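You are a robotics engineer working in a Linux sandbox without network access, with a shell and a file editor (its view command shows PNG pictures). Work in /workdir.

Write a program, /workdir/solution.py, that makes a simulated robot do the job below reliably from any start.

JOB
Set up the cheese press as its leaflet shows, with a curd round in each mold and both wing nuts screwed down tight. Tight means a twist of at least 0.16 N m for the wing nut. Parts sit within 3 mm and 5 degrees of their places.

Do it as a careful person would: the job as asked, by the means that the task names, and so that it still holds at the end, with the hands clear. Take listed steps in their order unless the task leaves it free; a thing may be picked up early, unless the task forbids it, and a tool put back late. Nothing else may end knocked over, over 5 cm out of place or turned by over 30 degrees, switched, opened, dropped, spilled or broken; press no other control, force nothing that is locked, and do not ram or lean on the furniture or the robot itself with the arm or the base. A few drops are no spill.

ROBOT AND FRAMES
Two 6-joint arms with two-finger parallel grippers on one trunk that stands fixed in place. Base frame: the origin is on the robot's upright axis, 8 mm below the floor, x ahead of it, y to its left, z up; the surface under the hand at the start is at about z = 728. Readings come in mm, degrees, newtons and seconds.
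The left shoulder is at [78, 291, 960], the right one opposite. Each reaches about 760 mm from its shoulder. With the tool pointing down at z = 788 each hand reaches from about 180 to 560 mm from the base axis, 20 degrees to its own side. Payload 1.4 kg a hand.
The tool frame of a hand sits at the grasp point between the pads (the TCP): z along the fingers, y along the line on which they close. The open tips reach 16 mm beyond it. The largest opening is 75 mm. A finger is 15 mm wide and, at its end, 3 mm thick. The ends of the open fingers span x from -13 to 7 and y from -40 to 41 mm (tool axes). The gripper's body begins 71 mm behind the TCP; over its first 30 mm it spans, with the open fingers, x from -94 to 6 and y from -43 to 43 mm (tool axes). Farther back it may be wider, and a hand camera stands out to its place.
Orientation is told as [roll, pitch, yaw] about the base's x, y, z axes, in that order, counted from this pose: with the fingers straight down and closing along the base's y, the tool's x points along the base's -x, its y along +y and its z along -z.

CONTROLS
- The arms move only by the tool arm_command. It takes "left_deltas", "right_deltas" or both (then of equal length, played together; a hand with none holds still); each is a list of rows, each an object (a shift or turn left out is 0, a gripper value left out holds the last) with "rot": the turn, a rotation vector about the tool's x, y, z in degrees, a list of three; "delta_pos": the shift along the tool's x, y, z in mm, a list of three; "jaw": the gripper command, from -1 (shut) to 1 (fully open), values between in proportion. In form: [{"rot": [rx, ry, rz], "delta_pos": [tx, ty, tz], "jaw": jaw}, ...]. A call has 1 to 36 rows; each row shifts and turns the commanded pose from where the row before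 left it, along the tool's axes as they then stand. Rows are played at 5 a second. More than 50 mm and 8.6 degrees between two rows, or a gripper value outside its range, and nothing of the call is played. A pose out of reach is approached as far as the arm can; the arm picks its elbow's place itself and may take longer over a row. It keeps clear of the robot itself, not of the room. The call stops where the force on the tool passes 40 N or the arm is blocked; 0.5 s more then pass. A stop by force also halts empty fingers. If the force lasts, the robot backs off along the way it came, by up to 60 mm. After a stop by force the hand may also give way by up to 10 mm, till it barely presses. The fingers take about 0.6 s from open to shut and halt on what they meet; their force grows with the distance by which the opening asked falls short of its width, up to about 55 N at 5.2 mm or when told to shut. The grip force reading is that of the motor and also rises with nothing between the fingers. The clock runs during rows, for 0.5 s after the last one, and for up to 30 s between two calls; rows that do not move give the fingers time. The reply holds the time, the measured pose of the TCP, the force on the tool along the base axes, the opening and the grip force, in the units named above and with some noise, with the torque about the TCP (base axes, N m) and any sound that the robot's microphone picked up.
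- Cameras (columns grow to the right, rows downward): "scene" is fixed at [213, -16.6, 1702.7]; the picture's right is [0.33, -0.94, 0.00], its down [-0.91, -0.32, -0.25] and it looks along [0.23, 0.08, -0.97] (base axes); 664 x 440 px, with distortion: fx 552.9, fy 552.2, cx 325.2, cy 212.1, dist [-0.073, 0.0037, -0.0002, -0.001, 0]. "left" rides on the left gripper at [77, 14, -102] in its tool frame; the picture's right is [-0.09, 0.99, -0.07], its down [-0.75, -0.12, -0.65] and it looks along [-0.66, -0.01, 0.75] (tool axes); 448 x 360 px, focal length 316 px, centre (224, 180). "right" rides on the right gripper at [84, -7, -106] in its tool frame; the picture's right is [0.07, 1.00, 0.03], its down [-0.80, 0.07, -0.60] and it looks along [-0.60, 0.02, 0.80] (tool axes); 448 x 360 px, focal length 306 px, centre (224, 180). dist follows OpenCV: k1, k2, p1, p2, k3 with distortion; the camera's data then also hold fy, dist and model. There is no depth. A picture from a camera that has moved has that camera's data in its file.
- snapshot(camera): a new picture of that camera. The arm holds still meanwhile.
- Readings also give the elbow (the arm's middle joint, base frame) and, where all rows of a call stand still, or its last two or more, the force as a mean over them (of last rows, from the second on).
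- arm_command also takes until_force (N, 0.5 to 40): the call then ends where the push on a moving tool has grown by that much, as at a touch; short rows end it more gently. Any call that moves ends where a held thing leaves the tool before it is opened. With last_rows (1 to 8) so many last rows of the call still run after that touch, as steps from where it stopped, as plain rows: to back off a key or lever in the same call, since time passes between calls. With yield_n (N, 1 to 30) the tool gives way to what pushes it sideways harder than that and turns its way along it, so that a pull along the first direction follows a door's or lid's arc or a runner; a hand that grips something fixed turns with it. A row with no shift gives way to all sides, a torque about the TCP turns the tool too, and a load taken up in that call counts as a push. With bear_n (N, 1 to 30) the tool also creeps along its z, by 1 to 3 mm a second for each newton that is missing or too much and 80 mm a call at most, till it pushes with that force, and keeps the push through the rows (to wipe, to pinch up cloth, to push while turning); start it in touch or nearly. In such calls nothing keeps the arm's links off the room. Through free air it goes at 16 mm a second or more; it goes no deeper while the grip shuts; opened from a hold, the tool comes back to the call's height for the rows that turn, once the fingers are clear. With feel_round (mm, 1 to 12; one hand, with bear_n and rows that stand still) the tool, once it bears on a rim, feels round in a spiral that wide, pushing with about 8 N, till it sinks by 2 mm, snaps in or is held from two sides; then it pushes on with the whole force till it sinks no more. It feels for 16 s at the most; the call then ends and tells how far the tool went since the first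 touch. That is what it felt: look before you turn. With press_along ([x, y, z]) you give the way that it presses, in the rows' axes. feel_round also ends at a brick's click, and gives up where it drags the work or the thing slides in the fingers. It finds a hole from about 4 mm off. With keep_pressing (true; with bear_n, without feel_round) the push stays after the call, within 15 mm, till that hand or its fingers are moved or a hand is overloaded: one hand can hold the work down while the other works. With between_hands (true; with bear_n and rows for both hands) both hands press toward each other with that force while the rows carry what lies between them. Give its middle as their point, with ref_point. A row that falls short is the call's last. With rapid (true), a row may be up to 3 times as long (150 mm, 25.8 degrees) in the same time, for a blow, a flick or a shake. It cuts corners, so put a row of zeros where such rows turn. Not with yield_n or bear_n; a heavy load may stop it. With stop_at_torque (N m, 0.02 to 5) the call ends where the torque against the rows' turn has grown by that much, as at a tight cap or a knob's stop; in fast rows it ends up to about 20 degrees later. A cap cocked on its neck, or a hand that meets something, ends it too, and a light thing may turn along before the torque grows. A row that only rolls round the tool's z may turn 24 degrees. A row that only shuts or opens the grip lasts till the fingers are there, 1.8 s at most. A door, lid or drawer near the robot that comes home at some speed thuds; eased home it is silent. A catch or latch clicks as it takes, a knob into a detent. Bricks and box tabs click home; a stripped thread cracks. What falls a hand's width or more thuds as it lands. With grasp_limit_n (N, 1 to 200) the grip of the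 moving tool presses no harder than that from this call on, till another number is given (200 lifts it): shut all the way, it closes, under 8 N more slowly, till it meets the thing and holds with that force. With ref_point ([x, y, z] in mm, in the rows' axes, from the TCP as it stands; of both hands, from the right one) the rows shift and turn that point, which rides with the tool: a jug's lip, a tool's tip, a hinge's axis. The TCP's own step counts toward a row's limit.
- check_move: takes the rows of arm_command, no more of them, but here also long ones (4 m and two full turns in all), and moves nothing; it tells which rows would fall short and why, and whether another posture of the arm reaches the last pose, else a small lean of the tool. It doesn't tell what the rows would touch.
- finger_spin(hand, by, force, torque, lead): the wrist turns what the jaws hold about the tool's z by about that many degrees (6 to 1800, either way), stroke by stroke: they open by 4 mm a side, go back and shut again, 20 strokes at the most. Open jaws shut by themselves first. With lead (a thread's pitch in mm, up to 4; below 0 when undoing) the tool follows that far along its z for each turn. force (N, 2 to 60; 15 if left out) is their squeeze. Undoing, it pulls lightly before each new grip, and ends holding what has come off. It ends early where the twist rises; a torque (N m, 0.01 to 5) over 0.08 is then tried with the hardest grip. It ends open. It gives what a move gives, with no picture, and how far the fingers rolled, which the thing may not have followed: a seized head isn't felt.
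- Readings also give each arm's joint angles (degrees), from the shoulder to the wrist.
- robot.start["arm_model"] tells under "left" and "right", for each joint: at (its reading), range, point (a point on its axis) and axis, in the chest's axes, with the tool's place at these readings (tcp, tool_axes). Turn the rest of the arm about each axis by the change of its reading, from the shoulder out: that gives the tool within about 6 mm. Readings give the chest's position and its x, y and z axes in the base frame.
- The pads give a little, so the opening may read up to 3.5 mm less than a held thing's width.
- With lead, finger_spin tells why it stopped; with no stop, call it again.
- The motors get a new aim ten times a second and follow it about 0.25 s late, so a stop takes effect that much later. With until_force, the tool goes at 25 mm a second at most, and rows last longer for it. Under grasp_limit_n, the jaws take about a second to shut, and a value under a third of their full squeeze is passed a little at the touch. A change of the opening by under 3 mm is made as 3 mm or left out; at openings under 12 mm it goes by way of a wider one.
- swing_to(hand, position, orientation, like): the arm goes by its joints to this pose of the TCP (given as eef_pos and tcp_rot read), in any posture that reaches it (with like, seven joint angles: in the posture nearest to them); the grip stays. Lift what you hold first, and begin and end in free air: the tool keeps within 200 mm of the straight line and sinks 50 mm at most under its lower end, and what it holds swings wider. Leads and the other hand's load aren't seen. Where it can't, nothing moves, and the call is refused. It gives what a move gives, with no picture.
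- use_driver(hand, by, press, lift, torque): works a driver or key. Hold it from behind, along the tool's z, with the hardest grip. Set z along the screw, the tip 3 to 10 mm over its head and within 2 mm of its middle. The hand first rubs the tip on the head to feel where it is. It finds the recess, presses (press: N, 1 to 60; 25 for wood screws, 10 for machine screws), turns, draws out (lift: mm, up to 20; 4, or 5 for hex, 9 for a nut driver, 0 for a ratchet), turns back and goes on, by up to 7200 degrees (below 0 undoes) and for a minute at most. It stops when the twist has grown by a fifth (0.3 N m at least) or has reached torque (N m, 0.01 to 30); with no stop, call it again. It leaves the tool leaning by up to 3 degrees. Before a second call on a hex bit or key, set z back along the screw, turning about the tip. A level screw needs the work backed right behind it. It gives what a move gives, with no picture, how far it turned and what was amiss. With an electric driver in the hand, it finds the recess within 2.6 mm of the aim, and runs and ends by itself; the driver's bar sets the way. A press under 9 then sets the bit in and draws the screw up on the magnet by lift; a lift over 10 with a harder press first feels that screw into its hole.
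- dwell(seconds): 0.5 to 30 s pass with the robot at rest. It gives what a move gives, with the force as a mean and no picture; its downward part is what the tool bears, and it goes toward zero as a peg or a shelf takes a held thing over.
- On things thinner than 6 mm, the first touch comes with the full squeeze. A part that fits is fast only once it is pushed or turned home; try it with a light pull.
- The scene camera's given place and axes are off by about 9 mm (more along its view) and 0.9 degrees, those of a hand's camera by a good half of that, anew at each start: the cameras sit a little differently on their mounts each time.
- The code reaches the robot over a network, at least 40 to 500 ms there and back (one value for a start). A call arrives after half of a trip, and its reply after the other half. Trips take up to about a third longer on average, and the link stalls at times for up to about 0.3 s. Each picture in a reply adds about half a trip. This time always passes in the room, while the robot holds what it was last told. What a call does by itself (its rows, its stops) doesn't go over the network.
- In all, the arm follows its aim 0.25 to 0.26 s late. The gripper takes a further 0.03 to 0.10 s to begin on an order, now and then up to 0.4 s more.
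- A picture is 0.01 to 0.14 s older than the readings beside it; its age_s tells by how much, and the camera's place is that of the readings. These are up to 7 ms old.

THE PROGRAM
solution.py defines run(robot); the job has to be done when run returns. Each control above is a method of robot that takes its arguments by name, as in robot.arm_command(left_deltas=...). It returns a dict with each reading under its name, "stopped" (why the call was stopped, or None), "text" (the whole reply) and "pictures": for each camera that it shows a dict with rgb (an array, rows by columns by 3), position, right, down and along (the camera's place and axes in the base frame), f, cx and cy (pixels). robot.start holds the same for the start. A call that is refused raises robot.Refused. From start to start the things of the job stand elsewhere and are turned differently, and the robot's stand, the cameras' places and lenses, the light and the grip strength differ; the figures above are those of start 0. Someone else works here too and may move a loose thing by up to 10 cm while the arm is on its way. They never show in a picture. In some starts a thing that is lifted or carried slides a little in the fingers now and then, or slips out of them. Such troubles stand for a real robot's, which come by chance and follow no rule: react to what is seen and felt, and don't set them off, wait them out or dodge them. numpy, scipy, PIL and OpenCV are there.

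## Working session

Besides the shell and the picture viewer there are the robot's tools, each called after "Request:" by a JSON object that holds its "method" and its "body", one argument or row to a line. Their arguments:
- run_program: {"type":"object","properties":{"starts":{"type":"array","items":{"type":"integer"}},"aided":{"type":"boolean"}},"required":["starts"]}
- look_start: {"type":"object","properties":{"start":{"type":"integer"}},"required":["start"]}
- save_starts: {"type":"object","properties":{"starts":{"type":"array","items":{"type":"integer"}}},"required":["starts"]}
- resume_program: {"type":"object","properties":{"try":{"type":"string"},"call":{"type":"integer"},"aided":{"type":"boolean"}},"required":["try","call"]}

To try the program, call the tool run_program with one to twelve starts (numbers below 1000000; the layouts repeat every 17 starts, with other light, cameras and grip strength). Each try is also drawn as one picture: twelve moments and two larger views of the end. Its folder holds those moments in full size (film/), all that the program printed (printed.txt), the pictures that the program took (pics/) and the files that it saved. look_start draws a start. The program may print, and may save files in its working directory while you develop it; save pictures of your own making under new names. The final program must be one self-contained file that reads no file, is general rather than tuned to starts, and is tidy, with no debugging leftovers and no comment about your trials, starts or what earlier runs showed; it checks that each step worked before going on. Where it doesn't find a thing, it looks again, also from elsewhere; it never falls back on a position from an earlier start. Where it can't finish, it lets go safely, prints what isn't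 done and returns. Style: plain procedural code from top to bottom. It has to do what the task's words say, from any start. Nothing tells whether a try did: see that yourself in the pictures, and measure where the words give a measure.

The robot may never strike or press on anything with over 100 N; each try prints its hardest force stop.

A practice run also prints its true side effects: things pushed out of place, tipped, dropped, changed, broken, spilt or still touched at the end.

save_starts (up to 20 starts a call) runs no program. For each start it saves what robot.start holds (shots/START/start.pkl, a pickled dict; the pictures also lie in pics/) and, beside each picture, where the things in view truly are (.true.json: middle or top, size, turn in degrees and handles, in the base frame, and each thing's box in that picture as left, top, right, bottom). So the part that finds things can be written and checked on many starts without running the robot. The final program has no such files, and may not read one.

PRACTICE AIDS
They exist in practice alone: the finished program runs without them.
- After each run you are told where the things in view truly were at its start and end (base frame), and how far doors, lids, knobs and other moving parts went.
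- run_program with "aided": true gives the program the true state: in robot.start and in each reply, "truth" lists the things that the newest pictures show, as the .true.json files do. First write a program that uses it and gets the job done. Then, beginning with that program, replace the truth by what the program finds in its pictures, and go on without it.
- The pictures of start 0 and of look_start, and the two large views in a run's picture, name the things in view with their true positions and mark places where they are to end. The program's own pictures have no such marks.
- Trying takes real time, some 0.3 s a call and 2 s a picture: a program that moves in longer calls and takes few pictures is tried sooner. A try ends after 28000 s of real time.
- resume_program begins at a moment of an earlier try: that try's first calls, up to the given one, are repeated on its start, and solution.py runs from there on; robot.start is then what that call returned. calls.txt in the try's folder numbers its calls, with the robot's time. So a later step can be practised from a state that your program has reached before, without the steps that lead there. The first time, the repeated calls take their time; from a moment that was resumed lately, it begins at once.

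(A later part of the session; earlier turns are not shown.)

```bash
cd /workdir; cat src/p6*; cat src/p4*
```

```text
# ---------------------------------------------------------------- planning ways and grips

# Balls that cover an arm with some room to spare: link, place on it, radius.
ARM_BALLS = [*[(1, (0, 0, z), 55) for z in (190, 264)], *[(2, (x, 0, 55), 48) for x in (40, 95, 150, 200, 245)],
             *[(3, (x, 0, -74), 42) for x in (0, 35, 65)], (3, (30, 0, -35), 42),
             *[(6, (-44, 0, z), 37) for z in (-100, -125, -150)],
             *[(6, (x, y, -74), 17) for x in np.linspace(-83, -9, 5) for y in np.linspace(-38, 38, 5)],
             *[(6, (x, 0, -125), 16) for x in (0, 20, 40, 60)]]
CAMERA_RADIUS = 20
WIDEST = 475


def finger_balls(opening):
    balls = []
    for z in (14.7, 11, 6, 0, -8, -18, -30, -43, -54):
        least, most, _, back = (np.interp(-z, -FINGER[:, 0], column) for column in FINGER.T[1:])
        count = 2 + int((most - least - back) / max(0.7 * back, 5))
        balls += [(x, side * (opening + back) / 2, z, back / 2) for side in (1, -1)
                  for x in np.linspace(least + back / 2, most - back / 2, count)]
    return np.array(balls)


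def arm_balls(hand, postures, opening, loaded=True):
    """The places (posture, ball, xyz) and radii of balls that cover an arm and what it holds."""
    arm, links = ARMS[hand], chain(hand, postures, foot_error(hand))
    on_tool = [finger_balls(opening), [[*point(mount(hand), -13 * Z), CAMERA_RADIUS]]]
    if loaded and arm['held']:
        skin = carry(arm['hold'], SHAPES[arm['held']['kind']]['skin'] * arm['held']['size'])
        on_tool.append(np.c_[skin, np.zeros(len(skin))])
    on_tool = np.vstack(on_tool)
    places = [carry(links[link], np.array([place], float)) for link, place, _ in ARM_BALLS]
    return (np.concatenate([carry(links[6], on_tool[:, :3]), *places], -2),
            np.r_[on_tool[:, 3], [radius for _, _, radius in ARM_BALLS]])


def map_clutter(bare):
    """A cautious guess at the height of whatever stands beside and behind the board."""
    board, points = WORLD['board'], at_height(PLAN, ground(PLAN) + 10)
    ahead = board['pose'][:2, 1] * np.sign(board['pose'][0, 1])
    behind = (PLAN - board['pose'][:2, 3]) @ ahead > -169 * board['size'][1]
    clutter = ndimage.binary_opening((bare < 0.15) & (off_board(PLAN) > 5) & behind, iterations=2)
    for thing in WORLD['things']:
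        clutter &= distance(thing, points) > 25
    breadth = ndimage.maximum_filter(ndimage.distance_transform_edt(clutter), 25) * CELL
    WORLD['clutter'] = np.maximum(clutter * np.minimum(1.5 * breadth, 60), behind * (off_board(PLAN) - 130))
    WORLD['to_clutter'] = ndimage.distance_transform_edt(WORLD['clutter'] < 25) * CELL


def on_map(name, points):
    cells = np.clip(((points[..., :2] - PLAN[0, 0]) / CELL).astype(int), 0, np.array(PLAN.shape[:2]) - 1)
    return WORLD[name][cells[..., 0], cells[..., 1]]


def clearance(hand, postures, opening, things, loaded=True):
    """The least gap between the arm and its surroundings in each posture.

    Not loaded, it rates grips: the fingers may then graze the ground, and an idle other arm counts as parked.
    """
    arm, other = ARMS[hand], ARMS[OTHER[hand]]
    points, radii = arm_balls(hand, postures, opening, loaded)
    above = points[..., 2] - WORLD['board']['pose'][2, 3]
    clutter = on_map('clutter', points)
    as_read = forward(hand, postures + arm['angles'] - arm['posture']) @ inv(tool_at(hand, postures))
    x, y, z = np.moveaxis(carry(as_read, points), -1, 0)
    gaps = np.min([np.where(clutter > 0, above + BOARD_THICKNESS - clutter, 99), WIDEST - abs(y),
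                   np.hypot(np.maximum(x - PLATE_FRONT, 0), z - np.clip(z, PLATE_LOW, PLATE_HIGH))
                   + 8 * (radii == CAMERA_RADIUS),
                   np.maximum(np.hypot(x - 60, abs(y) - 300) - 60, abs(z - 920) - 70),
                   np.hypot(x + 40, np.maximum(abs(y) - 40, 0)) - 85], 0)
    for thing in things:
        near = norm(points - middle(thing), axis=-1) < SHAPES[thing['kind']]['reach'] + radii + 30
        gaps[near] = np.minimum(gaps[near], distance(thing, points[near]))
    for posture in (other['posture'], *other['ahead']) if loaded or other['held'] else [PARKED[OTHER[hand]]]:
        places, sizes = arm_balls(OTHER[hand], posture, other['width'])
        near = ((points > places.min(0) - 110) & (points < places.max(0) + 110)).all(-1)
        gaps[near] = np.minimum(gaps[near], (cdist(points[near], places) - sizes).min(1))
    heights, beside = np.array([above, above + BOARD_THICKNESS]) - radii, off_board(points) - radii - 1
    over_board, over_table = heights if loaded else 2.5 * heights + 3.5
    return np.min([gaps - radii, np.max([over_board, beside, 0.4 * beside], 0), over_table], (0, 2))


def joint_room(postures):
    """How many degrees the joint nearest to its limit has left; below zero if out of reach."""
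    room = np.minimum(postures - LOWEST, HIGHEST - postures).min(-1)
    return np.nan_to_num(np.minimum(room, (postures[..., 2] + 66) / 2), nan=-99)


def room(hand, postures):
    return joint_room(postures - ARMS[hand]['calibration'][:6])


def lying_about(but=None):
    return [thing for thing in WORLD['things']
            if thing is not but and all(thing is not arm['held'] for arm in ARMS.values())]


def straight(hand, start, goal, step):
    """The postures that take the tool from one pose to another along a straight line."""
    shift, rotation = goal[:3, 3] - start[:3, 3], turn_of(goal[:3, :3] @ start[:3, :3].T)
    count = 1 + int(max(norm(shift), 3 * norm(rotation)) / step)
    return posture_for(hand, np.array([frame(start[:3, 3] + shift * part, turn(rotation * part) @ start[:3, :3])
                                       for part in np.linspace(0, 1, count + 1)[1:]]))


def ways_to(hand, goal):
    """Lists of postures that lead to a goal: level ones for a loaded hand, then many by length."""
    arm, chance = ARMS[hand], np.random.default_rng(0)
    start, ways = arm['posture'], [[]]
    for _ in range(400):
        marks = np.sort(chance.choice([0, 0, 0.2, 0.5, 0.8, 1, 1], chance.integers(1, 4)))
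        stops = start + np.outer(marks, goal - start)
        inward, upward, aside = chance.random((3, len(stops), 1)) ** 1.5
        stops += (HOME - stops) * ([0, 1, 1, 1, 0.5, 0] * inward + [0.6, 0, 0, 0, 0, 0] * aside ** 3)
        stops -= upward * [0, 40, 0, 0, 0, 0]
        if room(hand, stops).min() > 0 and stops[:, 1].min() > -35:
            ways.append(list(np.repeat(stops, 2, 0)))
    ways.sort(key=lambda way: sum(norm(step * [1, 1, 1, 0.7, 0.5, 0.3]) + 3
                                  for step in np.diff([start, *way, goal], axis=0)))
    ends = arm['tool'], tool_at(hand, goal)
    for rise in (140, 100, 70, 45, 20, 0) if arm['held'] else ():
        up, over = (shifted(end, Z * (max(ends[0][2, 3], ends[1][2, 3]) + rise - end[2, 3])) for end in ends)
        way = np.vstack([straight(hand, a, b, 30) for a, b in ((ends[0], up), (up, over), (over, ends[1]))])
        if room(hand, way).min() > 0 and abs(np.diff(way, axis=0)).max() < 30:
            ways.insert(0, list(way))
    return ways


def free_way(hand, goal):
    """The first way to a posture that keeps well clear of everything, or else the clearest; None if all are blocked."""
    arm, best, best_gap = ARMS[hand], None, -np.inf
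    for way in ways_to(hand, goal):
        postures = np.vstack([arm['posture'], subdivide(hand, [arm['posture'], *way, goal], 20)])
        gaps = clearance(hand, postures, max(arm['width'], arm['opening']), lying_about())
        gone = 0.3 * np.r_[0, norm(np.diff(tool_at(hand, postures)[:, :3, 3], axis=0), axis=1).cumsum()]
        wanted = np.minimum(np.minimum(gaps[0] + gone, gaps[-1] + gone[-1] - gone) - 5, 22)
        needed = np.minimum(np.minimum(wanted, gaps[0] + gone / 10 - 5), 3)
        if (gaps - wanted).min() > best_gap and (gaps > needed).all():
            best, best_gap = [*way, goal], (gaps - wanted).min()
        if best_gap >= 0:
            break
    return best


def travel(hand, *goals, rest=2):
    """Goes to the first of the postures to which there is a free way."""
    arm = ARMS[hand]
    if arm['adrift'] and not arm['held']:
        restart_command(hand)
    way = next(filter(None, (free_way(hand, goal) for goal in goals if np.isfinite(goal).all())), None)
    if not way:
        raise RuntimeError(f'no free way for the {hand} arm')
    step = 44 if not arm['held'] else 14 if arm['held']['kind'] == 'base' else 32
    stopped = follow(hand, way, step, rest)
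    if stopped and (stopped != 'out of reach' or abs(arm['posture'] - way[-1]).max() > 8):
        raise RuntimeError(f'the {hand} arm was stopped: {stopped}')


def within_reach(hand, tool):
    """A pose of the tool, turned by a few degrees if the arm does not reach it otherwise."""
    leans = sorted(itertools.product(range(-9, 10, 3), repeat=3), key=norm)
    tools = tool @ [frame(rotation=turn(lean)) for lean in leans]
    reached = room(hand, posture_for(hand, tools)) > -2
    if not reached.any():
        raise RuntimeError(f'the {hand} arm does not reach')
    return tools[reached.argmax()]


def slide(hand, tool, step=12, **options):
    postures = straight(hand, ARMS[hand]['tool'], within_reach(hand, tool), 0.9 * step)
    return follow(hand, postures[np.isfinite(postures).all(1)], step * 2, **options)


def grip_on(place, depth, rotation):
    """A tool pose in a thing's frame that has a place between the fingers, depth mm past the TCP."""
    return frame(place, rotation @ DOWN) @ frame([-np.interp(depth, [0, 13], [-2, 2]), 0, -depth])


# Where each kind is held: place, depth between the fingers, turn of the hand, width, handicap.
HANDLES = {
    'base': [((ROD_X, 0, z), -2, turn(Z * spin), 2 * ROD_RADIUS, 3 * abs(np.cos(np.radians(spin))))
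             for z in (110, 150) for spin in range(0, 360, 30)],
    'pan': [((x, 36.2, 10), 11, turn(Z * spin), 3, abs(x) / 8) for x in range(-32, 33, 8) for spin in (0, 180)],
    'bar': [((x, 0, 10), 8, turn(0 * Z), 30.6, abs(x) / 8) for x in range(-36, 37, 12)],
    'curd': [((0, 0, 22), depth, turn(0 * Z), 46, depth / 3) for depth in (6, 12)],
    'mold': [((0, 0, z), 6, turn(0 * Z), 55.7, (46 - z) / 7) for z in (46, 32)],
    'follower': [((0, 0, 32), 7, turn(0 * Z), 22, 0)],
    'spring': [((0, 0, z), depth, turn(0 * Z), 17, depth / 2) for z, depth in ((15, 8), (15, 12))],
    'washer': [((0, 0, 5.2), 12.5, turn(0 * Z), 24, 0)],
    'nut': [((0, 0, 14.4), 8, turn(Z * 90), WING_SPAN, 0), ((0, 0, 5.5), 12.5, turn(0 * Z), 15.5, 3),
            *[((0, 0, 5.8), 12, turn(X * 90) @ turn(Z * spin), OVER_HUB, 0) for spin in (0, 180)]]}
STEEPEST = {'pan': 30, 'bar': 40, 'washer': 50, 'nut': 50, 'base': 80}


def grips(thing):
    """The ways to hold a thing: the tool's pose in its frame, the width held, and a handicap.

    For a thing that is awkward to get at, skewed copies of them are added.
    """
    kind = thing['kind']
    steepest, scale = STEEPEST.get(kind, 110), WORLD['scale']
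    skews = [np.zeros(6), *np.random.default_rng(0).uniform(-1, 1, (24 * thing['awkward'], 6))]
    pitches, found = range(-steepest, steepest + 1, 5 if steepest == 50 else 10), []
    for (place, depth, rotation, width, handicap), pitch, skew in itertools.product(HANDLES[kind], pitches, skews):
        askew = turn(Y * pitch) @ turn(skew[:3] * [14, 5, 4 if width == WING_SPAN else 14])
        grip = grip_on(np.array(place) * scale, depth, rotation @ askew) @ frame(skew[3:] * [2, 0, 2])
        found.append((grip, width * scale, handicap + abs(pitch) / (30 if kind == 'base' else 10) + 3 * norm(skew)))
    return [np.array(column) for column in zip(*found)]


def symmetries(thing):
    """The turns in its own frame that leave a thing looking the same."""
    kind, centre = thing['kind'], SHAPES[thing['kind']]['middle'] * Z * thing['size']
    spins = range(0, 360, 15 if is_round(kind) else 180)
    flips = (0, 180) if kind in ('bar', 'curd', 'mold', 'spring', 'washer') else (0,)
    return np.array([frame(centre, turn(Z * spin) @ turn(X * flip)) @ frame(-centre)
                     for flip in flips for spin in spins])


def way_out(tools):
    """The direction in which open fingers leave a thing: between upward and backward."""
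    closing = tools[..., :3, 1]
    return unit(Z - closing * closing[..., 2:] - tools[..., :3, 2])


def shifted(poses, shift):
    moved = poses.copy()
    moved[..., :3, 3] += shift
    return moved


def rate_tools(hand, stages, opening, things):
    """How good each of many tool poses is; stages holds them and the poses that the hand passes with them."""
    postures = posture_for(hand, np.array(stages))
    spare = room(hand, postures).min(0)
    gaps = np.where(spare > 0, 7.0, -4)
    for stage in postures:
        left = np.flatnonzero(gaps > -4)
        for batch in (left[first:first + 2000] for first in range(0, len(left), 2000)):
            gaps[batch] = np.minimum(gaps[batch], clearance(hand, stage[batch], opening, things, False))
    worth = -12 * np.exp(-gaps / 2.5) - 12 / (np.clip(spare, 0, 12) + 2) - abs(postures[..., 5].mean(0)) / 120
    return np.where(gaps > -4, worth, -np.inf)


def rate_grips(hand, thing, poses, moves, slack, things, wanted=True):
    """For each wanted grip on a thing at any of these poses: the best tool pose and its worth.

    The fingers stand open by slack; the hand makes the given moves, or goes along its way out if none.
    """
    holds, widths, _ = grips(thing)
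    copies = (np.array(poses)[:, None] @ symmetries(thing)).reshape(-1, 4, 4)
    tools = copies @ holds[:, None]
    worth = np.full(tools.shape[:2], -np.inf)
    for width in np.unique(widths):
        chosen = ((widths == width) & wanted)[:, None] & (tools[..., 2, 2] < -0.1)
        some = tools[chosen]
        stages = [move @ some for move in moves] or [shifted(some, back * way_out(some)) for back in (0, 15, 45)]
        worth[chosen] = rate_tools(hand, stages, min(width + slack, OPENING), things)
    if not moves:
        worth -= 8 * screened(middle(thing) - 10 * X, (tools @ mount(hand))[..., :3, 3] + 15 * Z)
        for tried in ARMS[hand]['tried']:
            worth -= 5 * (norm((tools - tried) * [50, 50, 50, 1], axis=(-2, -1)) < 35)
    return tools[np.arange(len(tools)), worth.argmax(1)], worth.max(1)


# ---------------------------------------------------------------- moving an arm

# By how many degrees friction holds each joint back: unloaded, and more for each N m of load.
FRICTION = np.array([0.25, 0.29, 0.25, 0.45, 0.55, 0.55])
LOAD_FRICTION = np.array([0, 0.089, 0.08, 0.36, 0.7, 0])
STIFFNESS = np.array([80, 80, 80, 10, 10, 10])
OPENING = 75.0


def note(reply):
    for hand, arm in ARMS.items():
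        arm.update(angles=read_angles(reply, hand), width=reply[hand + '_grip_width'],
                   force=np.array(reply[hand + '_contact_force']),
                   torque=np.array(reply[hand + '_wrist_torque']),
                   reading=dict(position=reply[hand + '_eef_pos'], orientation=reply[hand + '_tcp_rot'],
                                like=reply[hand + '_joint angles']))
        arm['posture'] = true_angles(hand, arm['angles'], arm['way'])
        arm['tool'] = tool_at(hand, arm['posture'])
        if arm['held']:
            thing, closing = arm['held'], arm['hold'][1, :3]
            thing['pose'] = arm['tool'] @ arm['hold']
            if thing['kind'] == 'curd':
                give = np.clip(1 - arm['width'] / (45 * WORLD['scale']), 0, 0.25)
                thing['squash'] = frame(rotation=np.eye(3) - give * np.outer(closing, closing))


def tool_at(hand, posture):
    return chain(hand, posture, foot_error(hand))[-1]


def posture_for(hand, tool):
    return inverse(hand, inv(foot_error(hand)) @ tool)


def rows_through(hand, commands):
    poses = forward(hand, np.vstack([ARMS[hand]['command'], commands]))
    return [dict(delta_pos=step[:3, 3].round(4).tolist(), rot=turn_of(step[:3, :3]).round(4).tolist())
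            for step in inv(poses[:-1]) @ poses[1:]]


def send(hand, commands, **options):
    """Plays motor commands, one a row. Gives the reason of a stop, or None.

    A stop leaves the commanded poses of both arms only roughly known.
    """
    arm = ARMS[hand]
    for first in range(0, len(commands), 36):
        rows = rows_through(hand, commands[first:first + 36])
        rows[0]['jaw'] = 2 * arm['opening'] / OPENING - 1
        reply = WORLD['robot'].arm_command(**{hand + '_deltas': rows}, **options)
        arm['command'] = commands[first + len(rows) - 1]
        note(reply)
        if reply['stopped'] or 'out of reach' in reply['text']:
            for either in ARMS.values():
                either.update(command=either['angles'], adrift=True)
            if not reply['stopped']:
                restart_command(hand)
            return reply['stopped'] or 'out of reach'
    return None


def restart_command(hand):
    """Makes the measured pose the commanded one, where the robot allows it."""
    arm = ARMS[hand]
    with contextlib.suppress(WORLD['robot'].Refused):
        reply = WORLD['robot'].swing_to(hand=hand, **arm['reading'])
        arm.update(command=arm['angles'], adrift=False, sag=np.zeros(6))
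        note(reply)


def subdivide(hand, postures, step):
    """The postures of a way, without its first, with no more than step mm between two."""
    fine = []
    for a, b in zip(postures, postures[1:]):
        tools = forward(hand, np.linspace(a, b, 9))
        moves = inv(tools[:-1]) @ tools[1:]
        turns = np.degrees(norm(moves[:, :3, :3] - np.eye(3), axis=(1, 2)) / np.sqrt(2))
        most = 8 * max(norm(moves[:, :3, 3], axis=1).max(), 5.8 * turns.max())
        fine += list(np.linspace(a, b, int(max(most, 4 * abs(b - a).max()) / step) + 2)[1:])
    return np.array(fine)


def droop(hand, posture):
    """By how much the joints give under the weight of what the hand bears."""
    arm = ARMS[hand]
    if not arm['load']:
        return 0
    links = chain(hand, posture)
    lever = np.degrees(jacobian(links, (links[-1] @ arm['hold'])[:3, 3])[2]) / 1000
    return np.degrees(arm['load'] * lever / STIFFNESS)


def follow(hand, postures, step=44, rest=2, free=True, **options):
    """Goes through true postures, leading each joint by what its friction holds it back.

    What a move in free air falls short by corrects the friction and sag expected from then on.
    """
    arm = ARMS[hand]
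    commands, before = [arm['command']], arm['posture']
    for posture in subdivide(hand, [arm['posture'], *postures], step):
        arm['way'] = np.clip(arm['way'] + (posture - before) / 0.15, -1, 1)
        before, aim = posture, motor_angles(hand, posture) + GEAR_LAG * arm['way']
        friction = arm['friction'] + LOAD_FRICTION * abs(own_weight(hand, posture))
        commands.append(np.clip(aim + friction * arm['way'] + arm['sag'] + droop(hand, posture), LOWEST, HIGHEST))
    moved = abs(aim - arm['angles']) > 0.8
    commands = subdivide(hand, commands, 48)
    stopped = send(hand, np.vstack([commands] + [commands[-1]] * rest), **options)
    if free and rest and not stopped:
        short = np.clip(aim - arm['angles'], -3, 3) * moved
        arm['sag'] = arm['sag'] + short - 0.8 * np.clip(short, -0.3, 0.3)
        arm['friction'] = arm['friction'] + 0.12 * np.clip(short, -0.4, 0.4) * arm['way']
    return stopped


def set_jaws(hand, opening, force=200):
    ARMS[hand]['opening'] = min(opening, OPENING)
    send(hand, np.tile(ARMS[hand]['command'], (3, 1)), grasp_limit_n=force)


def look(hand):
    arm = ARMS[hand]
    picture = WORLD['robot'].snapshot(camera=hand)['pictures'][hand]
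    return make_view(hand, picture, arm['angles'], arm['way'], arm['width'])


def begin(robot):
    WORLD.update(robot=robot, level=np.eye(4), things=[], base=None, chance=np.random.default_rng(0))
    for hand in HANDS:
        angles = read_angles(robot.start, hand)
        ARMS[hand] = dict(calibration=CALIBRATION, command=angles, way=np.zeros(6), friction=FRICTION,
                          sag=np.zeros(6), opening=OPENING, held=None, load=0, ahead=[], tried=[], adrift=False,
                          mount=inv(forward(hand, angles)) @ camera_pose(robot.start['pictures'][hand]))
    note(robot.start)


MIRROR = {'left': np.ones(6), 'right': np.array([-1, 1, 1, 1, -1, -1])}
HOME = np.array([0, -15, 22, -12, 0, 0])
PARKED = {hand: MIRROR[hand] * [24, -22, 24, -10, 0, 0] for hand in HANDS}
SURVEY = np.array([[-4, 1, 13, -13, 0, 4], [-6, 20, -8, -12, 0, -54], [-6, -4, 24, -46, -2, -93],
                   [-15, 12, 3, -29, -20, -89], [-36, 21, -3, -46, -2, -108], [-34, 41, -40, -8, -21, -27],
                   [-32, 18, -6, -13, 0, 77], [-31, 3, 12, -33, 18, 95], [-52, 33, -28, -7, 14, 50],
                   [-39, 18, -2, -6, -2, 9], [-42, -5, 23, -22, 26, 13], [-4, -10, 26, -25, -29, 10]])


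def survey(aside):
    """Overlapping pictures of the whole work place from high above all things, the wrists turned aside so far."""
    views = []
    for hand in HANDS:
        follow(hand, [HOME * MIRROR[hand]])
    for hand in HANDS:
        for posture in (SURVEY + [0, 0, 0, 0, aside, aside]) * MIRROR[hand]:
            follow(hand, [posture], rest=3)
            views.append(look(hand))
        follow(hand, [HOME * MIRROR[hand]])
    return views
```

```bash
cd /workdir; sed -n 120,265p src/p3*; cat dev/logf.py | head -60; cat dev/ck.py dev/x6.py dev/rec.py | head -120
```

```text
    if 'radius' in section:
        start = start - section['centre']
        a, b = dot(way, way) + 1e-12, dot(start, way)
        half = np.sqrt(np.maximum(b * b - a * (dot(start, start) - section['radius'] ** 2), 0))
        return (-b - half) / a, (-b + half) / a
    rate = way @ section['normals'].T + 1e-12
    meet = (section['levels'] - start @ section['normals'].T) / rate
    return np.where(rate < 0, meet, -1e6).max(-1), np.where(rate > 0, meet, 1e6).min(-1)


def hides(thing, points, eyes):
    """Whether the thing stands between each point and its eye."""
    back = inv(sized(thing))
    start = carry(back, points)
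    way = carry(back, eyes) - start
    length, inside = norm(way, axis=-1), 0
    for piece in SHAPES[thing['kind']]['solids']:
        p, w = start @ piece['rotation'], way / length[..., None] @ piece['rotation'] + 1e-12
        a, b = (piece['low'] - p[..., 2]) / w[..., 2], (piece['high'] - p[..., 2]) / w[..., 2]
        first, last = np.maximum(np.minimum(a, b), 0), np.minimum(np.maximum(a, b), length)
        for section in (piece['section'], *piece['holes']):
            enter, leave = section_span(section, p[..., :2], w[..., :2])
            through = np.maximum(np.minimum(leave, last) - np.maximum(enter, first), 0)
            inside = inside + (through if section is piece['section'] else -through)
    return inside > 0.6


# ---------------------------------------------------------------- fitting shapes to pictures

# How many pixels far a fit looks for edges, round by round.
WIDE, NEAR, CLOSE = (12, 9, 6, 4, 3, 3, 2, 2), (8, 6, 4, 3, 3, 2, 2), (5, 4, 3, 3, 2, 2)


def visible_edges(thing, views, others):
    """The thing's edge samples that show: view number, place and direction in the thing's frame."""
    pose, edges = sized(thing), SHAPES[thing['kind']]['edges']
    eyes = np.array([view['pose'][:3, 3] for view in views])
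    to_eye = carry(inv(pose), eyes)[:, None] - edges[:, :3]
    sideways = cross(edges[:, 3:6], to_eye)
    lean = np.minimum(abs(edges[:, 6:]) / (norm(sideways, axis=-1, keepdims=True) + 1e-9), 1)
    local = edges[:, :3] + (unit(sideways) * edges[:, 6:] * np.sqrt(1 - lean ** 2)
                            + unit(cross(sideways, edges[:, 3:6])) * abs(edges[:, 6:]) * lean)
    points = carry(pose, local)
    shown = np.array([sample(view['free'], project(view, p[None])[0])[0] > 0.9 for view, p in zip(views, points)])
    number, index = np.nonzero(shown & (lean[..., 0] < 0.8) & (norm(sideways, axis=-1) > 0.1 * norm(to_eye, axis=-1)))
    keep = ~hides(thing, points[number, index], eyes[number]) & ~screened(points[number, index], eyes[number])
    centre = middle(thing)
    for other in others:
        away = middle(other) - centre
        aside = norm(cross(unit(eyes - centre), away), axis=1).min()
        if other is not thing and aside < SHAPES[thing['kind']]['reach'] + SHAPES[other['kind']]['reach']:
            keep &= ~hides(other, points[number, index], eyes[number])
    return number[keep], local[number[keep], index[keep]], edges[index[keep], 3:6]


def find_edges(views, number, points, ways, reach):
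    """Looks to both sides of each edge sample for an edge in its picture.

    Gives how many pixels off the edge lies, how clear it is (0 to 1), and the pixels per mm
    by which a shift of the sample moves it toward that side.
    """
    poses = np.array([view['pose'] for view in views])[number]
    focal = np.array([view['f'] for view in views])[number, None]
    local = np.einsum('ni,nij->nj', points - poses[:, :3, 3], poses[:, :3, :3])
    depth = np.maximum(local[:, 2:], 1)
    plane = cross(local, np.einsum('ni,nij->nj', ways, poses[:, :3, :3]))
    plane /= norm(plane[:, :2], axis=1, keepdims=True) + 1e-9
    normal = plane[:, :2]
    steps = np.arange(-np.ceil(reach) - 1, np.ceil(reach) + 2)
    pixels = (local[:, :2] / depth * focal)[:, None] + steps[:, None] * normal[:, None]
    field = np.zeros(pixels.shape, np.float32)
    for k in np.unique(number):
        at = pixels[number == k] + views[k]['centre']
        field[number == k] = sample(views[k]['edges'], at) * sample(views[k]['free'], at)[..., None]
    response = dot(field, np.c_[normal[:, 0] ** 2 - normal[:, 1] ** 2, 2 * normal[:, 0] * normal[:, 1]][:, None])
    before, here, after = response[:, :-2], np.maximum(response[:, 1:-1], 0), response[:, 2:]
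    clear = here ** 2 / (here ** 2 + 1) * here ** 2 / (dot(field, field)[:, 1:-1] + 1e-9)
    clear *= (here > before) & (here >= after)
    best = np.arange(len(points)), (clear * np.exp(-(steps[1:-1] / reach) ** 2)).argmax(1)
    bend = np.maximum(2 * here[best] - before[best] - after[best], 1e-6)
    offset = steps[1:-1][best[1]] + np.clip((after[best] - before[best]) / (2 * bend), -0.5, 0.5)
    return offset, clear[best], np.einsum('nij,nj->ni', poses[:, :3, :3], plane) * focal / depth


def freedom(shift, rise, lean, spin, grow=1e-5):
    """How far a fit may move a thing: a covariance of its shift, turn and three scales."""
    return block_diag(np.diag(np.square([shift, shift, rise, lean, lean, spin])),
                      grow ** 2 * np.ones((3, 3)) + 1e-10 * np.eye(3))


def camera_freedom(view, slack):
    """How far a camera may be off: by slack mm to any side, and by the play of the arm's first joint."""
    swing = view['jacobian'][:, 0] * slack / 5
    return np.diag(np.repeat([slack, min(slack, 1) / 4], 3) ** 2) + np.outer(swing, swing)


def fit(things, freedoms, views, reaches, slack=1.0, others=()):
    """Moves the things till their edges lie on those of the pictures, and scores them.

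    Each camera may be off by slack mm (one number, or one for each view). A thing's entry
    'rides' names an earlier thing that it is fixed to.
    """
    count = 9 * len(things)
    eyes = np.array([view['pose'][:3, 3] for view in views])
    prior = block_diag(*map(inv, [*freedoms, *map(camera_freedom, views, np.ones(len(views)) * slack)]))
    state = np.zeros(len(prior))
    lead = [next((j for j, t in enumerate(things) if t is thing.get('rides')), k) for k, thing in enumerate(things)]
    for round_number, reach in enumerate((*reaches, 2)):
        if round_number % 3 == 0 or round_number == len(reaches):
            samples = [visible_edges(thing, views, [*things, *others]) for thing in things]
        slopes, offsets, clears = [], [], []
        pivots = [middle(things[k]) for k in lead]
        for thing, k, pivot, (number, local, ways) in zip(things, lead, pivots, samples):
            pose = sized(thing)
            points = carry(pose, local)
            shift, rotation = state[count:].reshape(-1, 2, 3)[number].transpose(1, 0, 2)
            seen = points + shift + np.radians(cross(rotation, points - eyes[number]))
            offset, clear, pull = find_edges(views, number, seen, ways @ pose[:3, :3].T, reach)
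            slope = np.zeros((len(points), len(state)))
            slope[:, 9 * k:9 * k + 9] = np.c_[pull, np.radians(cross(points - pivot, pull)),
                                              pull @ pose[:3, :3] * local]
            slope[np.arange(len(points))[:, None], count + 6 * number[:, None] + np.arange(6)] = \
                np.c_[pull, np.radians(cross(points - eyes[number], pull))]
            slopes.append(slope)
            offsets.append(offset)
            clears.append(clear)
            support = clear * np.exp(-(offset / np.maximum(1.2, 0.8 * norm(pull, axis=1))) ** 2)
            thing['shown'] = np.bincount(number, minlength=len(views))
            thing['scores'] = np.bincount(number, support, len(views)) / (thing['shown'] + 2)
            thing['score'] = support.sum() / (len(support) + 10)
        if round_number == len(reaches):
            for view, (shift, rotation) in zip(views, state[count:].reshape(-1, 2, 3)):
                view['fitted'] = frame(view['pose'][:3, 3] - shift, turn(-rotation) @ view['pose'][:3, :3])
            return
        slope, offset, clear = np.vstack(slopes), np.concatenate(offsets), np.concatenate(clears)
        step = np.zeros(len(state))
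        for tolerance in (reach, reach / 2, reach / 3):
            weighted = slope.T * clear / (1 + ((offset - slope @ step) / tolerance) ** 2) ** 2 / (1 + tolerance ** 2)
            step = np.linalg.solve(weighted @ slope + prior, weighted @ offset - prior @ state)
        state += step
        for thing, k, pivot in zip(things, lead, pivots):
            shift, rotation, grow = step[9 * k:9 * k + 9].reshape(3, 3)
            thing['pose'] = frame(pivot + shift, turn(rotation)) @ frame(-pivot) @ thing['pose']
            thing['size'] = thing['size'] * (1 + grow)


SHOWN=[]
def log(*a,show=None):
    R=WORLD.get('robot'); i=R.__dict__.get('i',len(R.log)) if R else 0
    line=' '.join(['[%d %.0fs]'%(i,R.clock if R else 0)]+[('['+' '.join(('%.1f' if abs(x).max()>1 and x.dtype.kind=='f' else '%.2f' if x.dtype.kind=='f' else '%d')%y for y in x.ravel())+']') if isinstance(x,np.ndarray) else '%.2f'%x if isinstance(x,float) else str(x) for x in a])
    if R and 'i' not in R.__dict__: open('log.txt','a').write(line+'\n')
    elif not WORLD.get('quiet'): print(line,flush=True)
    if show and R: SHOWN.append((i,a[0],[dict({k:v[k] for k in('f','centre','hand','tool','width','other')},pose=v.get('fitted',v['pose']),jpg=cv2.imencode('.jpg',v['rgb'],[1,97])[1]) for v in show[0]],[{k:x for k,x in t.items() if k not in('views','rides')} for t in show[1]]))
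import pickle as _pk
def _allviews():
    return {id(v):v for t in WORLD['things'] for v in t.get('views',[])}.values()
def checkpoint(name):
    R=WORLD['robot']
    if 'i' in R.__dict__: return
    keep=[(v,{k:v.pop(k) for k in ('looks','colour','edges','bins') if k in v}) for v in _allviews()]
    WORLD['calls']=WORLD.get('calls0',0)+len(R.log)
    _pk.dump((ARMS,{k:x for k,x in WORLD.items() if k not in('robot','survey')}),open(f'ck{name}.pkl','wb'))
    if not __import__('os').path.exists('survey.pkl'): _pk.dump([{k:v[k] for k in ('hand','f','centre','angles','way','slack','spots','looks','pose','jacobian')} for v in WORLD['survey']] if not keep or all('looks' in v for v in WORLD['survey']) else [dict({k:v[k] for k in ('hand','f','centre','angles','way','slack','spots','pose','jacobian')},looks=v['looks'] if 'looks' in v else [d for u,d in keep if u is v][0]['looks']) for v in WORLD['survey']],open('survey.pkl','wb'))
    for v,d in keep: v.update(d)
    log(f'ck{name}={WORLD["calls"]}')
def restore(robot,path):
    A,W=_pk.load(open(path,'rb')); ARMS.update(A); WORLD.update(W,robot=robot,calls0=W.get('calls',142 if 'next' in W and W['next']==1 else 52))
    for v in _allviews(): 'angles' in v and prepare_view(v)
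    for a in ARMS.values(): a.setdefault('ahead',[]); a.setdefault('load',0)
    for a in ARMS.values(): a.setdefault('tried',[])
    sp=__import__('os').path.dirname(path)+'/survey.pkl'
    if __import__('os').path.exists(sp): WORLD['survey']=_pk.load(open(sp,'rb'))
    WORLD.setdefault('to_clutter',ndimage.distance_transform_edt(WORLD['clutter']<25)*CELL)
    WORLD.setdefault('base',None); WORLD.setdefault('chance',np.random.default_rng(0))
def startup(robot):
    begin(robot); V=survey(); calibrate(V)
    for v in V: prepare_view(v)
    find_board(V); take_stock(V); note(robot.last if 'left_eef_pos' in robot.last else robot.start)
    log('stock %.3f'%WORLD['scale'],' '.join(t['kind'][:3]+str(int(100*t['worth'])) for t in WORLD['things']))
def tr(kind,near=None):
    names={'nut':'wing nut','base':'press base','washer':'thick washer','bar':'pressure bar'}
    T=[t for t in WORLD['robot'].truth if t['name']==names[kind]]
    if near is not None: T=sorted(T,key=lambda t:norm(t['centre']-near))[:1]
    return [(*map(int,t['centre']),int(t['yaw']),t['tilt'],{k:x for k,x in t.items() if k not in('name','centre','yaw','tilt','size','foot_top_z')}) for t in T]
_first_look,_next_step=first_look,next_step
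def first_look(aside):
    if RESUME: return restore(WORLD['robot'],RESUME)
    _first_look(aside); WORLD['step']=0
    log('stock %.3f'%WORLD['scale'],' '.join(t['kind'][:3]+str(int(100*t['worth'])) for t in WORLD['things']))
def next_step():
    checkpoint(WORLD['step']); WORLD['step']+=1
    log('STEP',WORLD['step'],undone()[0] if WORLD['base'] else 'base')
    _next_step()
def succeeds(action,*a):
    try: action(*a); return True
    except Exception as m:
        print(f'Mishap at step {WORLD.get("step")}: {m}.'); log('MISHAP',m)
        if not isinstance(m,(RuntimeError,WORLD['robot'].Refused)): _tb.print_exc(file=__import__('sys').stdout)
        return False
import pickle as _pk, time as _time, traceback as _tb
np.set_printoptions(precision=2,suppress=True,linewidth=200)
class Rec:
    def __init__(s,r):
        s.r=r; s.start=r.start; s.Refused=r.Refused; s.log=[]; s.clock=0; s.truth=r.start.get('truth'); s.wait=0
    def __getattr__(s,name):
        def call(**k):
            t=_time.time()
            try: out=getattr(s.r,name)(**k)
            except s.r.Refused as e:
                s.log.append((name,k,str(e))); print('REFUSED',name,e); raise
            s.wait+=_time.time()-t
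            o=dict(out); o['pictures']={c:{a:b for a,b in p.items() if a!='rgb'} for c,p in out.get('pictures',{}).items()}
            s.log.append((name,k,o)); s.clock=out.get('clock',s.clock); s.last=out; s.truth=out.get('truth') or s.truth
            extra=[l for l in out['text'].split('\n') if not l.startswith(('left_','right_','chest','clock','truth'))]
            extra=' | '.join(extra)
            if name not in('snapshot','check_move') and (out['stopped'] or any(w in extra for w in ('reach','leant','sound','heard','felt','feel','roll'))): print('   [%d %.0fs]'%(len(s.log),s.clock),name,extra[:400])
            return out
        return call
_run=run
def run(robot):
    R=Rec(robot); t=_time.time()
    try: _run(R)
    except Exception: _tb.print_exc(file=__import__('sys').stdout)
    finally:
        _pk.dump((robot.start,R.log),open('rec.pkl','wb')); _pk.dump(SHOWN,open('shown.pkl','wb')); print('real %.0f s, robot %.0f s'%(_time.time()-t,R.wait))
```

View /workdir/runs/050_start230/film.png

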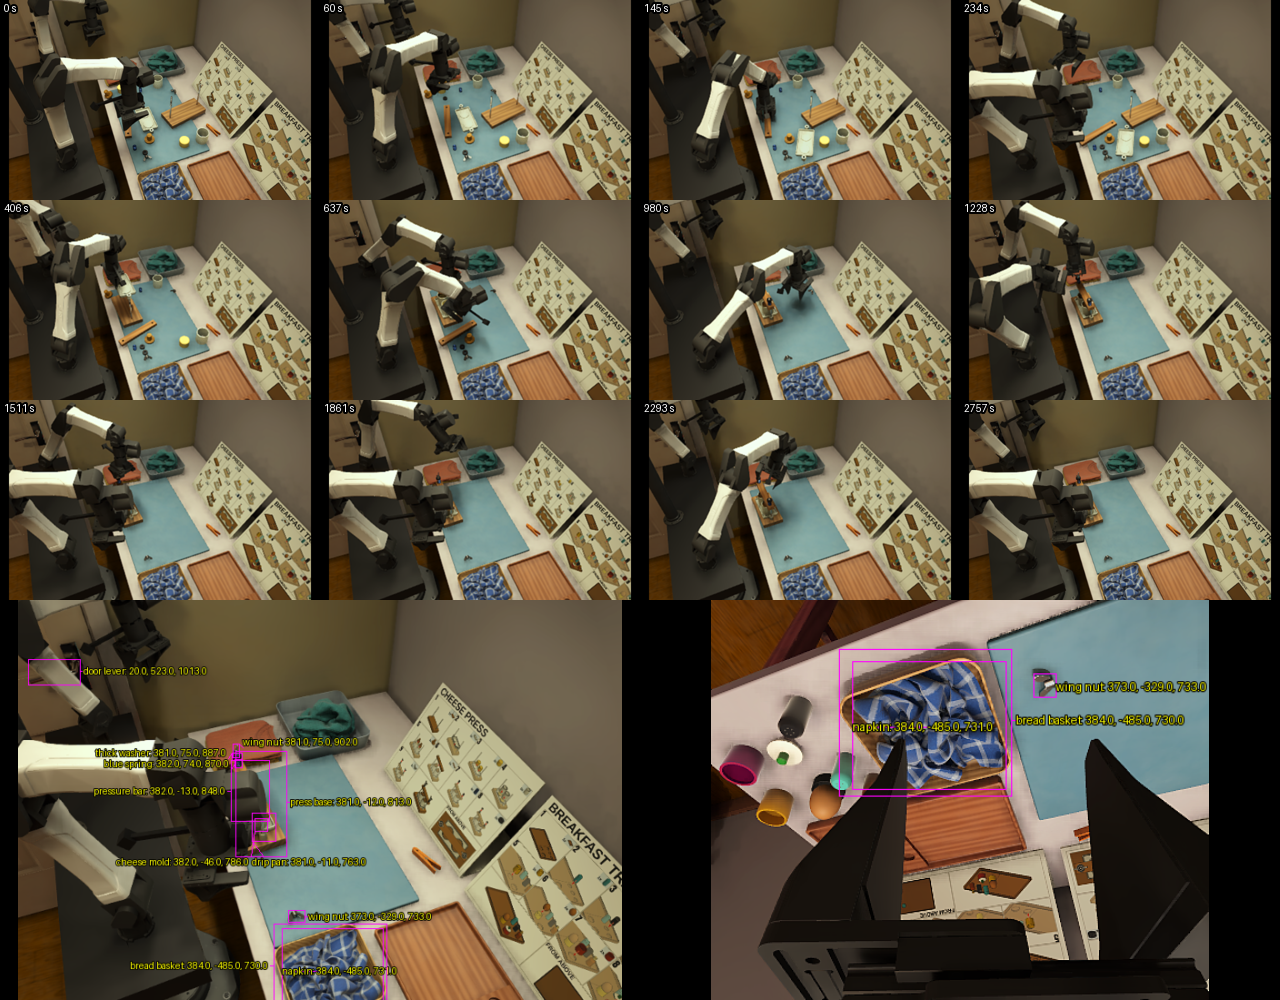

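```bash
cd /workdir; grep -h "SET nut" runs/04*/log.txt runs/03[5-9]*/log.txt | cut -c1-150 | head -70; echo; grep -h " stroke " runs/04*/log.txt runs/03[5-9]*/log.txt | sed 's/.*stroke [^[]*\[[^]]*\] //' | awk '{print $1}' | sort -n | awk '{a[NR]=$1} END{print NR, a[1],a[2],a[3],a[5],a[10],a[int(NR*0.05)],a[int(NR/2)]}'; grep -l review runs/0[34]*/log.txt
```

```text
[744 1370s] SET nut 84.40 [0.61 -0.16 0.06] 1.13 0.48 [0.57 0.43] [86 86]
[976 1867s] SET nut -84.40 [-0.5 1.2 -0.3] 0.72 0.54 [0.70 0.42] [84 87]
[859 1549s] SET nut 84.40 [0.51 -0.76 -0.05] 1.14 0.52 [0.67 0.40] [87 87]
[1065 1961s] SET nut -84.40 [-0.5 1.2 -1.0] 1.21 0.50 [0.63 0.40] [90 85]
[692 1165s] SET nut 84.40 [1.4 -1.6 0.2] 1.12 0.13 [0.00 0.16 0.12 0.10] [0 85 76 29]
[742 1273s] SET nut 84.40 [0.80 -0.19 -0.23] 1.33 0.48 [0.68 0.31] [87 84]
[1054 1883s] SET nut -84.40 [0.03 -0.28 -0.35] 0.96 0.56 [0.65 0.52] [85 87]
[708 1109s] SET nut 84.40 [1.3 -0.7 0.5] 0.50 0.57 [0.71 0.48] [86 90]
[923 1513s] SET nut -84.40 [1.1 0.8 0.2] 0.74 0.55 [0.66 0.47] [84 87]
[1053 1786s] SET nut -84.40 [0.6 0.3 -3.7] 1.22 0.44 [0.46 0.40 0.49 0.35] [76 23 61 28]
[658 1266s] SET nut 84.40 [-0.0 -1.5 1.8] 1.39 0.48 [0.62 0.37] [89 88]
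[940 1610s] SET nut 84.40 [0.50 -0.23 0.66] 1.30 0.45 [0.48 0.45] [88 84]
[943 1468s] SET nut 84.40 [0.7 -1.0 0.8] 1.81 0.50 [0.69 0.32] [90 84]
[1228 2013s] SET nut -84.40 [-0.7 1.2 2.5] 0.42 0.15 [0.24 0.00 0.16 0.10] [83 37 88 29]
[1330 2217s] SET nut -84.40 [-0.48 -0.18 -0.23] 0.60 0.62 [0.68 0.60] [89 87]
[583 967s] SET nut 84.40 [0.48 -0.87 0.46] 1.25 0.47 [0.70 0.27] [85 87]
[863 1503s] SET nut -84.40 [0.3 1.6 1.8] 0.94 0.59 [0.66 0.55] [90 89]
[794 1293s] SET nut 84.40 [1.2 1.3 2.4] 0.91 0.51 [0.71 0.36] [87 89]
[1085 1873s] SET nut -84.40 [-2.0 1.1 -0.6] 0.54 0.14 [0.10 0.17 0.23 0.14] [75 49 25 78]
[1169 2055s] SET nut -84.40 [0.2 1.2 0.5] 1.61 0.50 [0.52 0.52] [85 86]
[616 942s] SET nut 84.40 [-0.86 -0.31 0.77] 1.37 0.51 [0.67 0.39] [87 89]
[792 1280s] SET nut -84.40 [-0.02 -0.05 0.12] 0.64 0.51 [0.61 0.43] [85 87]
[806 1630s] SET nut 84.40 [-0.8 -0.1 2.8] 0.74 0.34 [0.42 0.00 0.00 0.32] [42 0 0 79]
[1067 2259s] SET nut -84.40 [1.3 -0.4 1.8] 0.64 0.22 [0.30 0.22 0.19 0.15] [72 77 44 54]
[1131 2403s] SET nut -84.40 [-1.0 1.8 1.9] 1.76 0.52 [0.65 0.44] [86 88]
[715 1054s] SET nut 84.40 [-0.01 -0.31 0.74] 1.42 0.54 [0.67 0.44] [90 89]
[956 1503s] SET nut -84.40 [0.7 0.7 1.1] 0.57 0.57 [0.74 0.44] [88 87]
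[758 1198s] SET nut 84.40 [1.9 -0.2 -1.0] 1.17 0.49 [0.65 0.37] [86 87]
[988 1614s] SET nut -84.40 [0.9 1.2 0.6] 1.24 0.54 [0.64 0.48] [84 85]
[725 1136s] SET nut 84.40 [0.4 -2.2 1.1] 1.79 0.53 [0.63 0.45] [88 84]
[951 1581s] SET nut -84.40 [0.2 0.5 1.4] 1.31 0.51 [0.67 0.38] [90 87]
[834 1408s] SET nut 84.40 [2.0 -0.6 -1.0] 2.01 0.40 [0.48 0.35] [87 86]
[1082 1884s] SET nut -84.40 [1.2 1.4 1.5] 1.14 0.47 [0.66 0.31] [85 86]
[619 1064s] SET nut 84.40 [1.5 0.9 -0.1] 1.47 0.53 [0.68 0.42] [87 87]
[817 1467s] SET nut -84.40 [0.01 -0.02 0.31] 0.07 0.56 [0.68 0.48] [85 88]
[775 1257s] SET nut 84.40 [1.0 -0.6 0.8] 1.72 0.51 [0.62 0.43] [89 82]
[979 1635s] SET nut -84.40 [-0.0 -0.1 1.1] 0.26 0.55 [0.73 0.39] [90 87]
[809 1085s] SET nut 84.40 [0.71 -0.10 -0.43] 1.41 0.55 [0.69 0.44] [90 88]
[1060 1524s] SET nut -84.40 [0.19 0.25 -0.75] 0.24 0.50 [0.72 0.32] [87 87]
[1030 1962s] SET nut 84.40 [0.1 1.0 -0.1] 1.04 0.49 [0.66 0.34] [88 87]
[1276 2497s] SET nut -84.40 [1.1 1.0 1.4] 0.80 0.50 [0.63 0.39] [85 86]
[849 1416s] SET nut 84.40 [2.0 -1.4 1.4] 0.79 0.48 [0.68 0.31] [87 87]
[1093 1902s] SET nut -84.40 [0.25 -0.07 0.09] 1.94 0.44 [0.53 0.39] [85 87]
[735 1202s] SET nut 84.40 [0.69 -0.20 0.32] 1.49 0.49 [0.65 0.35] [90 88]
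[977 1678s] SET nut -84.40 [-1.5 1.5 -1.0] 2.14 0.13 [0.07 0.03 0.27 0.06] [75 9 76 57]
[1080 1885s] SET nut -84.40 [-0.14 0.15 0.46] 0.79 0.57 [0.73 0.46] [86 86]
[657 980s] SET nut 84.40 [-0.1 -0.7 1.8] 1.52 0.47 [0.62 0.34] [89 80]
[928 1479s] SET nut -84.40 [-0.3 -0.0 1.8] 0.90 0.47 [0.56 0.41] [92 89]
[799 1204s] SET nut 84.40 [1.7 -0.1 0.9] 1.77 0.49 [0.64 0.37] [85 87]
[1051 1672s] SET nut -84.40 [-0.1 0.3 2.3] 0.19 0.55 [0.71 0.42] [92 85]
[779 1335s] SET nut 84.40 [0.74 -0.42 0.67] 1.11 0.50 [0.68 0.36] [85 87]
[1038 1839s] SET nut -84.40 [1.1 -0.5 1.8] 1.17 0.56 [0.67 0.49] [88 87]
[726 1152s] SET nut 84.40 [1.00 0.28 0.37] 1.29 0.50 [0.64 0.41] [87 87]
[1026 1718s] SET nut -84.40 [0.58 0.94 0.52] 1.13 0.50 [0.63 0.41] [85 88]
[1039 1684s] SET nut 84.40 [-0.6 -1.5 1.1] 1.27 0.46 [0.67 0.23] [89 69]
[1312 2229s] SET nut -84.40 [1.3 -1.0 2.3] 0.39 0.54 [0.65 0.45] [90 82]
[860 1394s] SET nut 84.40 [1.1 -0.0 -0.3] 0.82 0.60 [0.67 0.56] [85 77]
[1104 1852s] SET nut -84.40 [0.82 0.56 0.31] 0.30 0.50 [0.67 0.36] [88 88]
[633 1065s] SET nut 84.40 [1.3 0.1 1.9] 2.38 0.44 [0.57 0.33] [89 80]
[998 1901s] SET nut -84.40 [-0.0 -0.7 -2.4] 0.09 0.11 [0.02 0.13 0.00 0.19] [83 11 0 87]
[1114 2168s] SET nut -84.40 [-1.2 -0.7 -0.1] 0.56 0.46 [0.66 0.29] [90 87]
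[843 1453s] SET nut 84.40 [1.1 -1.1 -1.4] 1.22 0.56 [0.69 0.48] [85 88]
[1071 1894s] SET nut -84.40 [0.1 1.2 1.0] 0.60 0.57 [0.68 0.51] [90 88]
[755 1170s] SET nut 84.40 [0.5 -1.0 1.8] 0.92 0.53 [0.69 0.39] [90 85]
[1001 1659s] SET nut -84.40 [-0.69 0.54 0.73] 1.67 0.56 [0.63 0.52] [85 85]
[882 1622s] SET nut 84.40 [0.47 0.42 -0.89] 1.03 0.53 [0.65 0.44] [87 87]
[1141 2126s] SET nut -84.40 [-3.6 0.1 1.6] 1.51 0.50 [0.62 0.43] [88 87]
[726 1167s] SET nut 84.40 [0.30 -0.01 -0.65] 1.26 0.47 [0.63 0.33] [87 87]
[937 1550s] SET nut -84.40 [-0.12 0.18 -0.01] 0.97 0.50 [0.62 0.42] [86 87]
[810 1357s] SET nut 84.40 [1.0 -1.0 1.2] 1.23 0.55 [0.65 0.48] [89 86]

810 0.42 0.43 0.44 0.44 0.45 0.50 0.60
runs/032_start136/log.txt
runs/032_start141/log.txt
runs/033_start147/log.txt
runs/033_start150/log.txt
runs/033_start152/log.txt
runs/034_start143/log.txt
runs/035_start139/log.txt
runs/035_start140/log.txt
runs/035_start145/log.txt
runs/036_start163/log.txt
runs/036_start167/log.txt
runs/038_start166/log.txt
runs/038_start170/log.txt
runs/038_start174/log.txt
runs/038_start186/log.txt
runs/039_start171/log.txt
runs/039_start173/log.txt
runs/039_start175/log.txt
runs/039_start176/log.txt
runs/043_start184/log.txt
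runs/043_start185/log.txt
runs/043_start187/log.txt
runs/043_start191/log.txt
runs/043_start194/log.txt
runs/043_start196/log.txt
runs/044_start197/log.txt
runs/044_start203/log.txt
runs/044_start211/log.txt
runs/045_start205/log.txt
runs/045_start207/log.txt
runs/045_start210/log.txt
```

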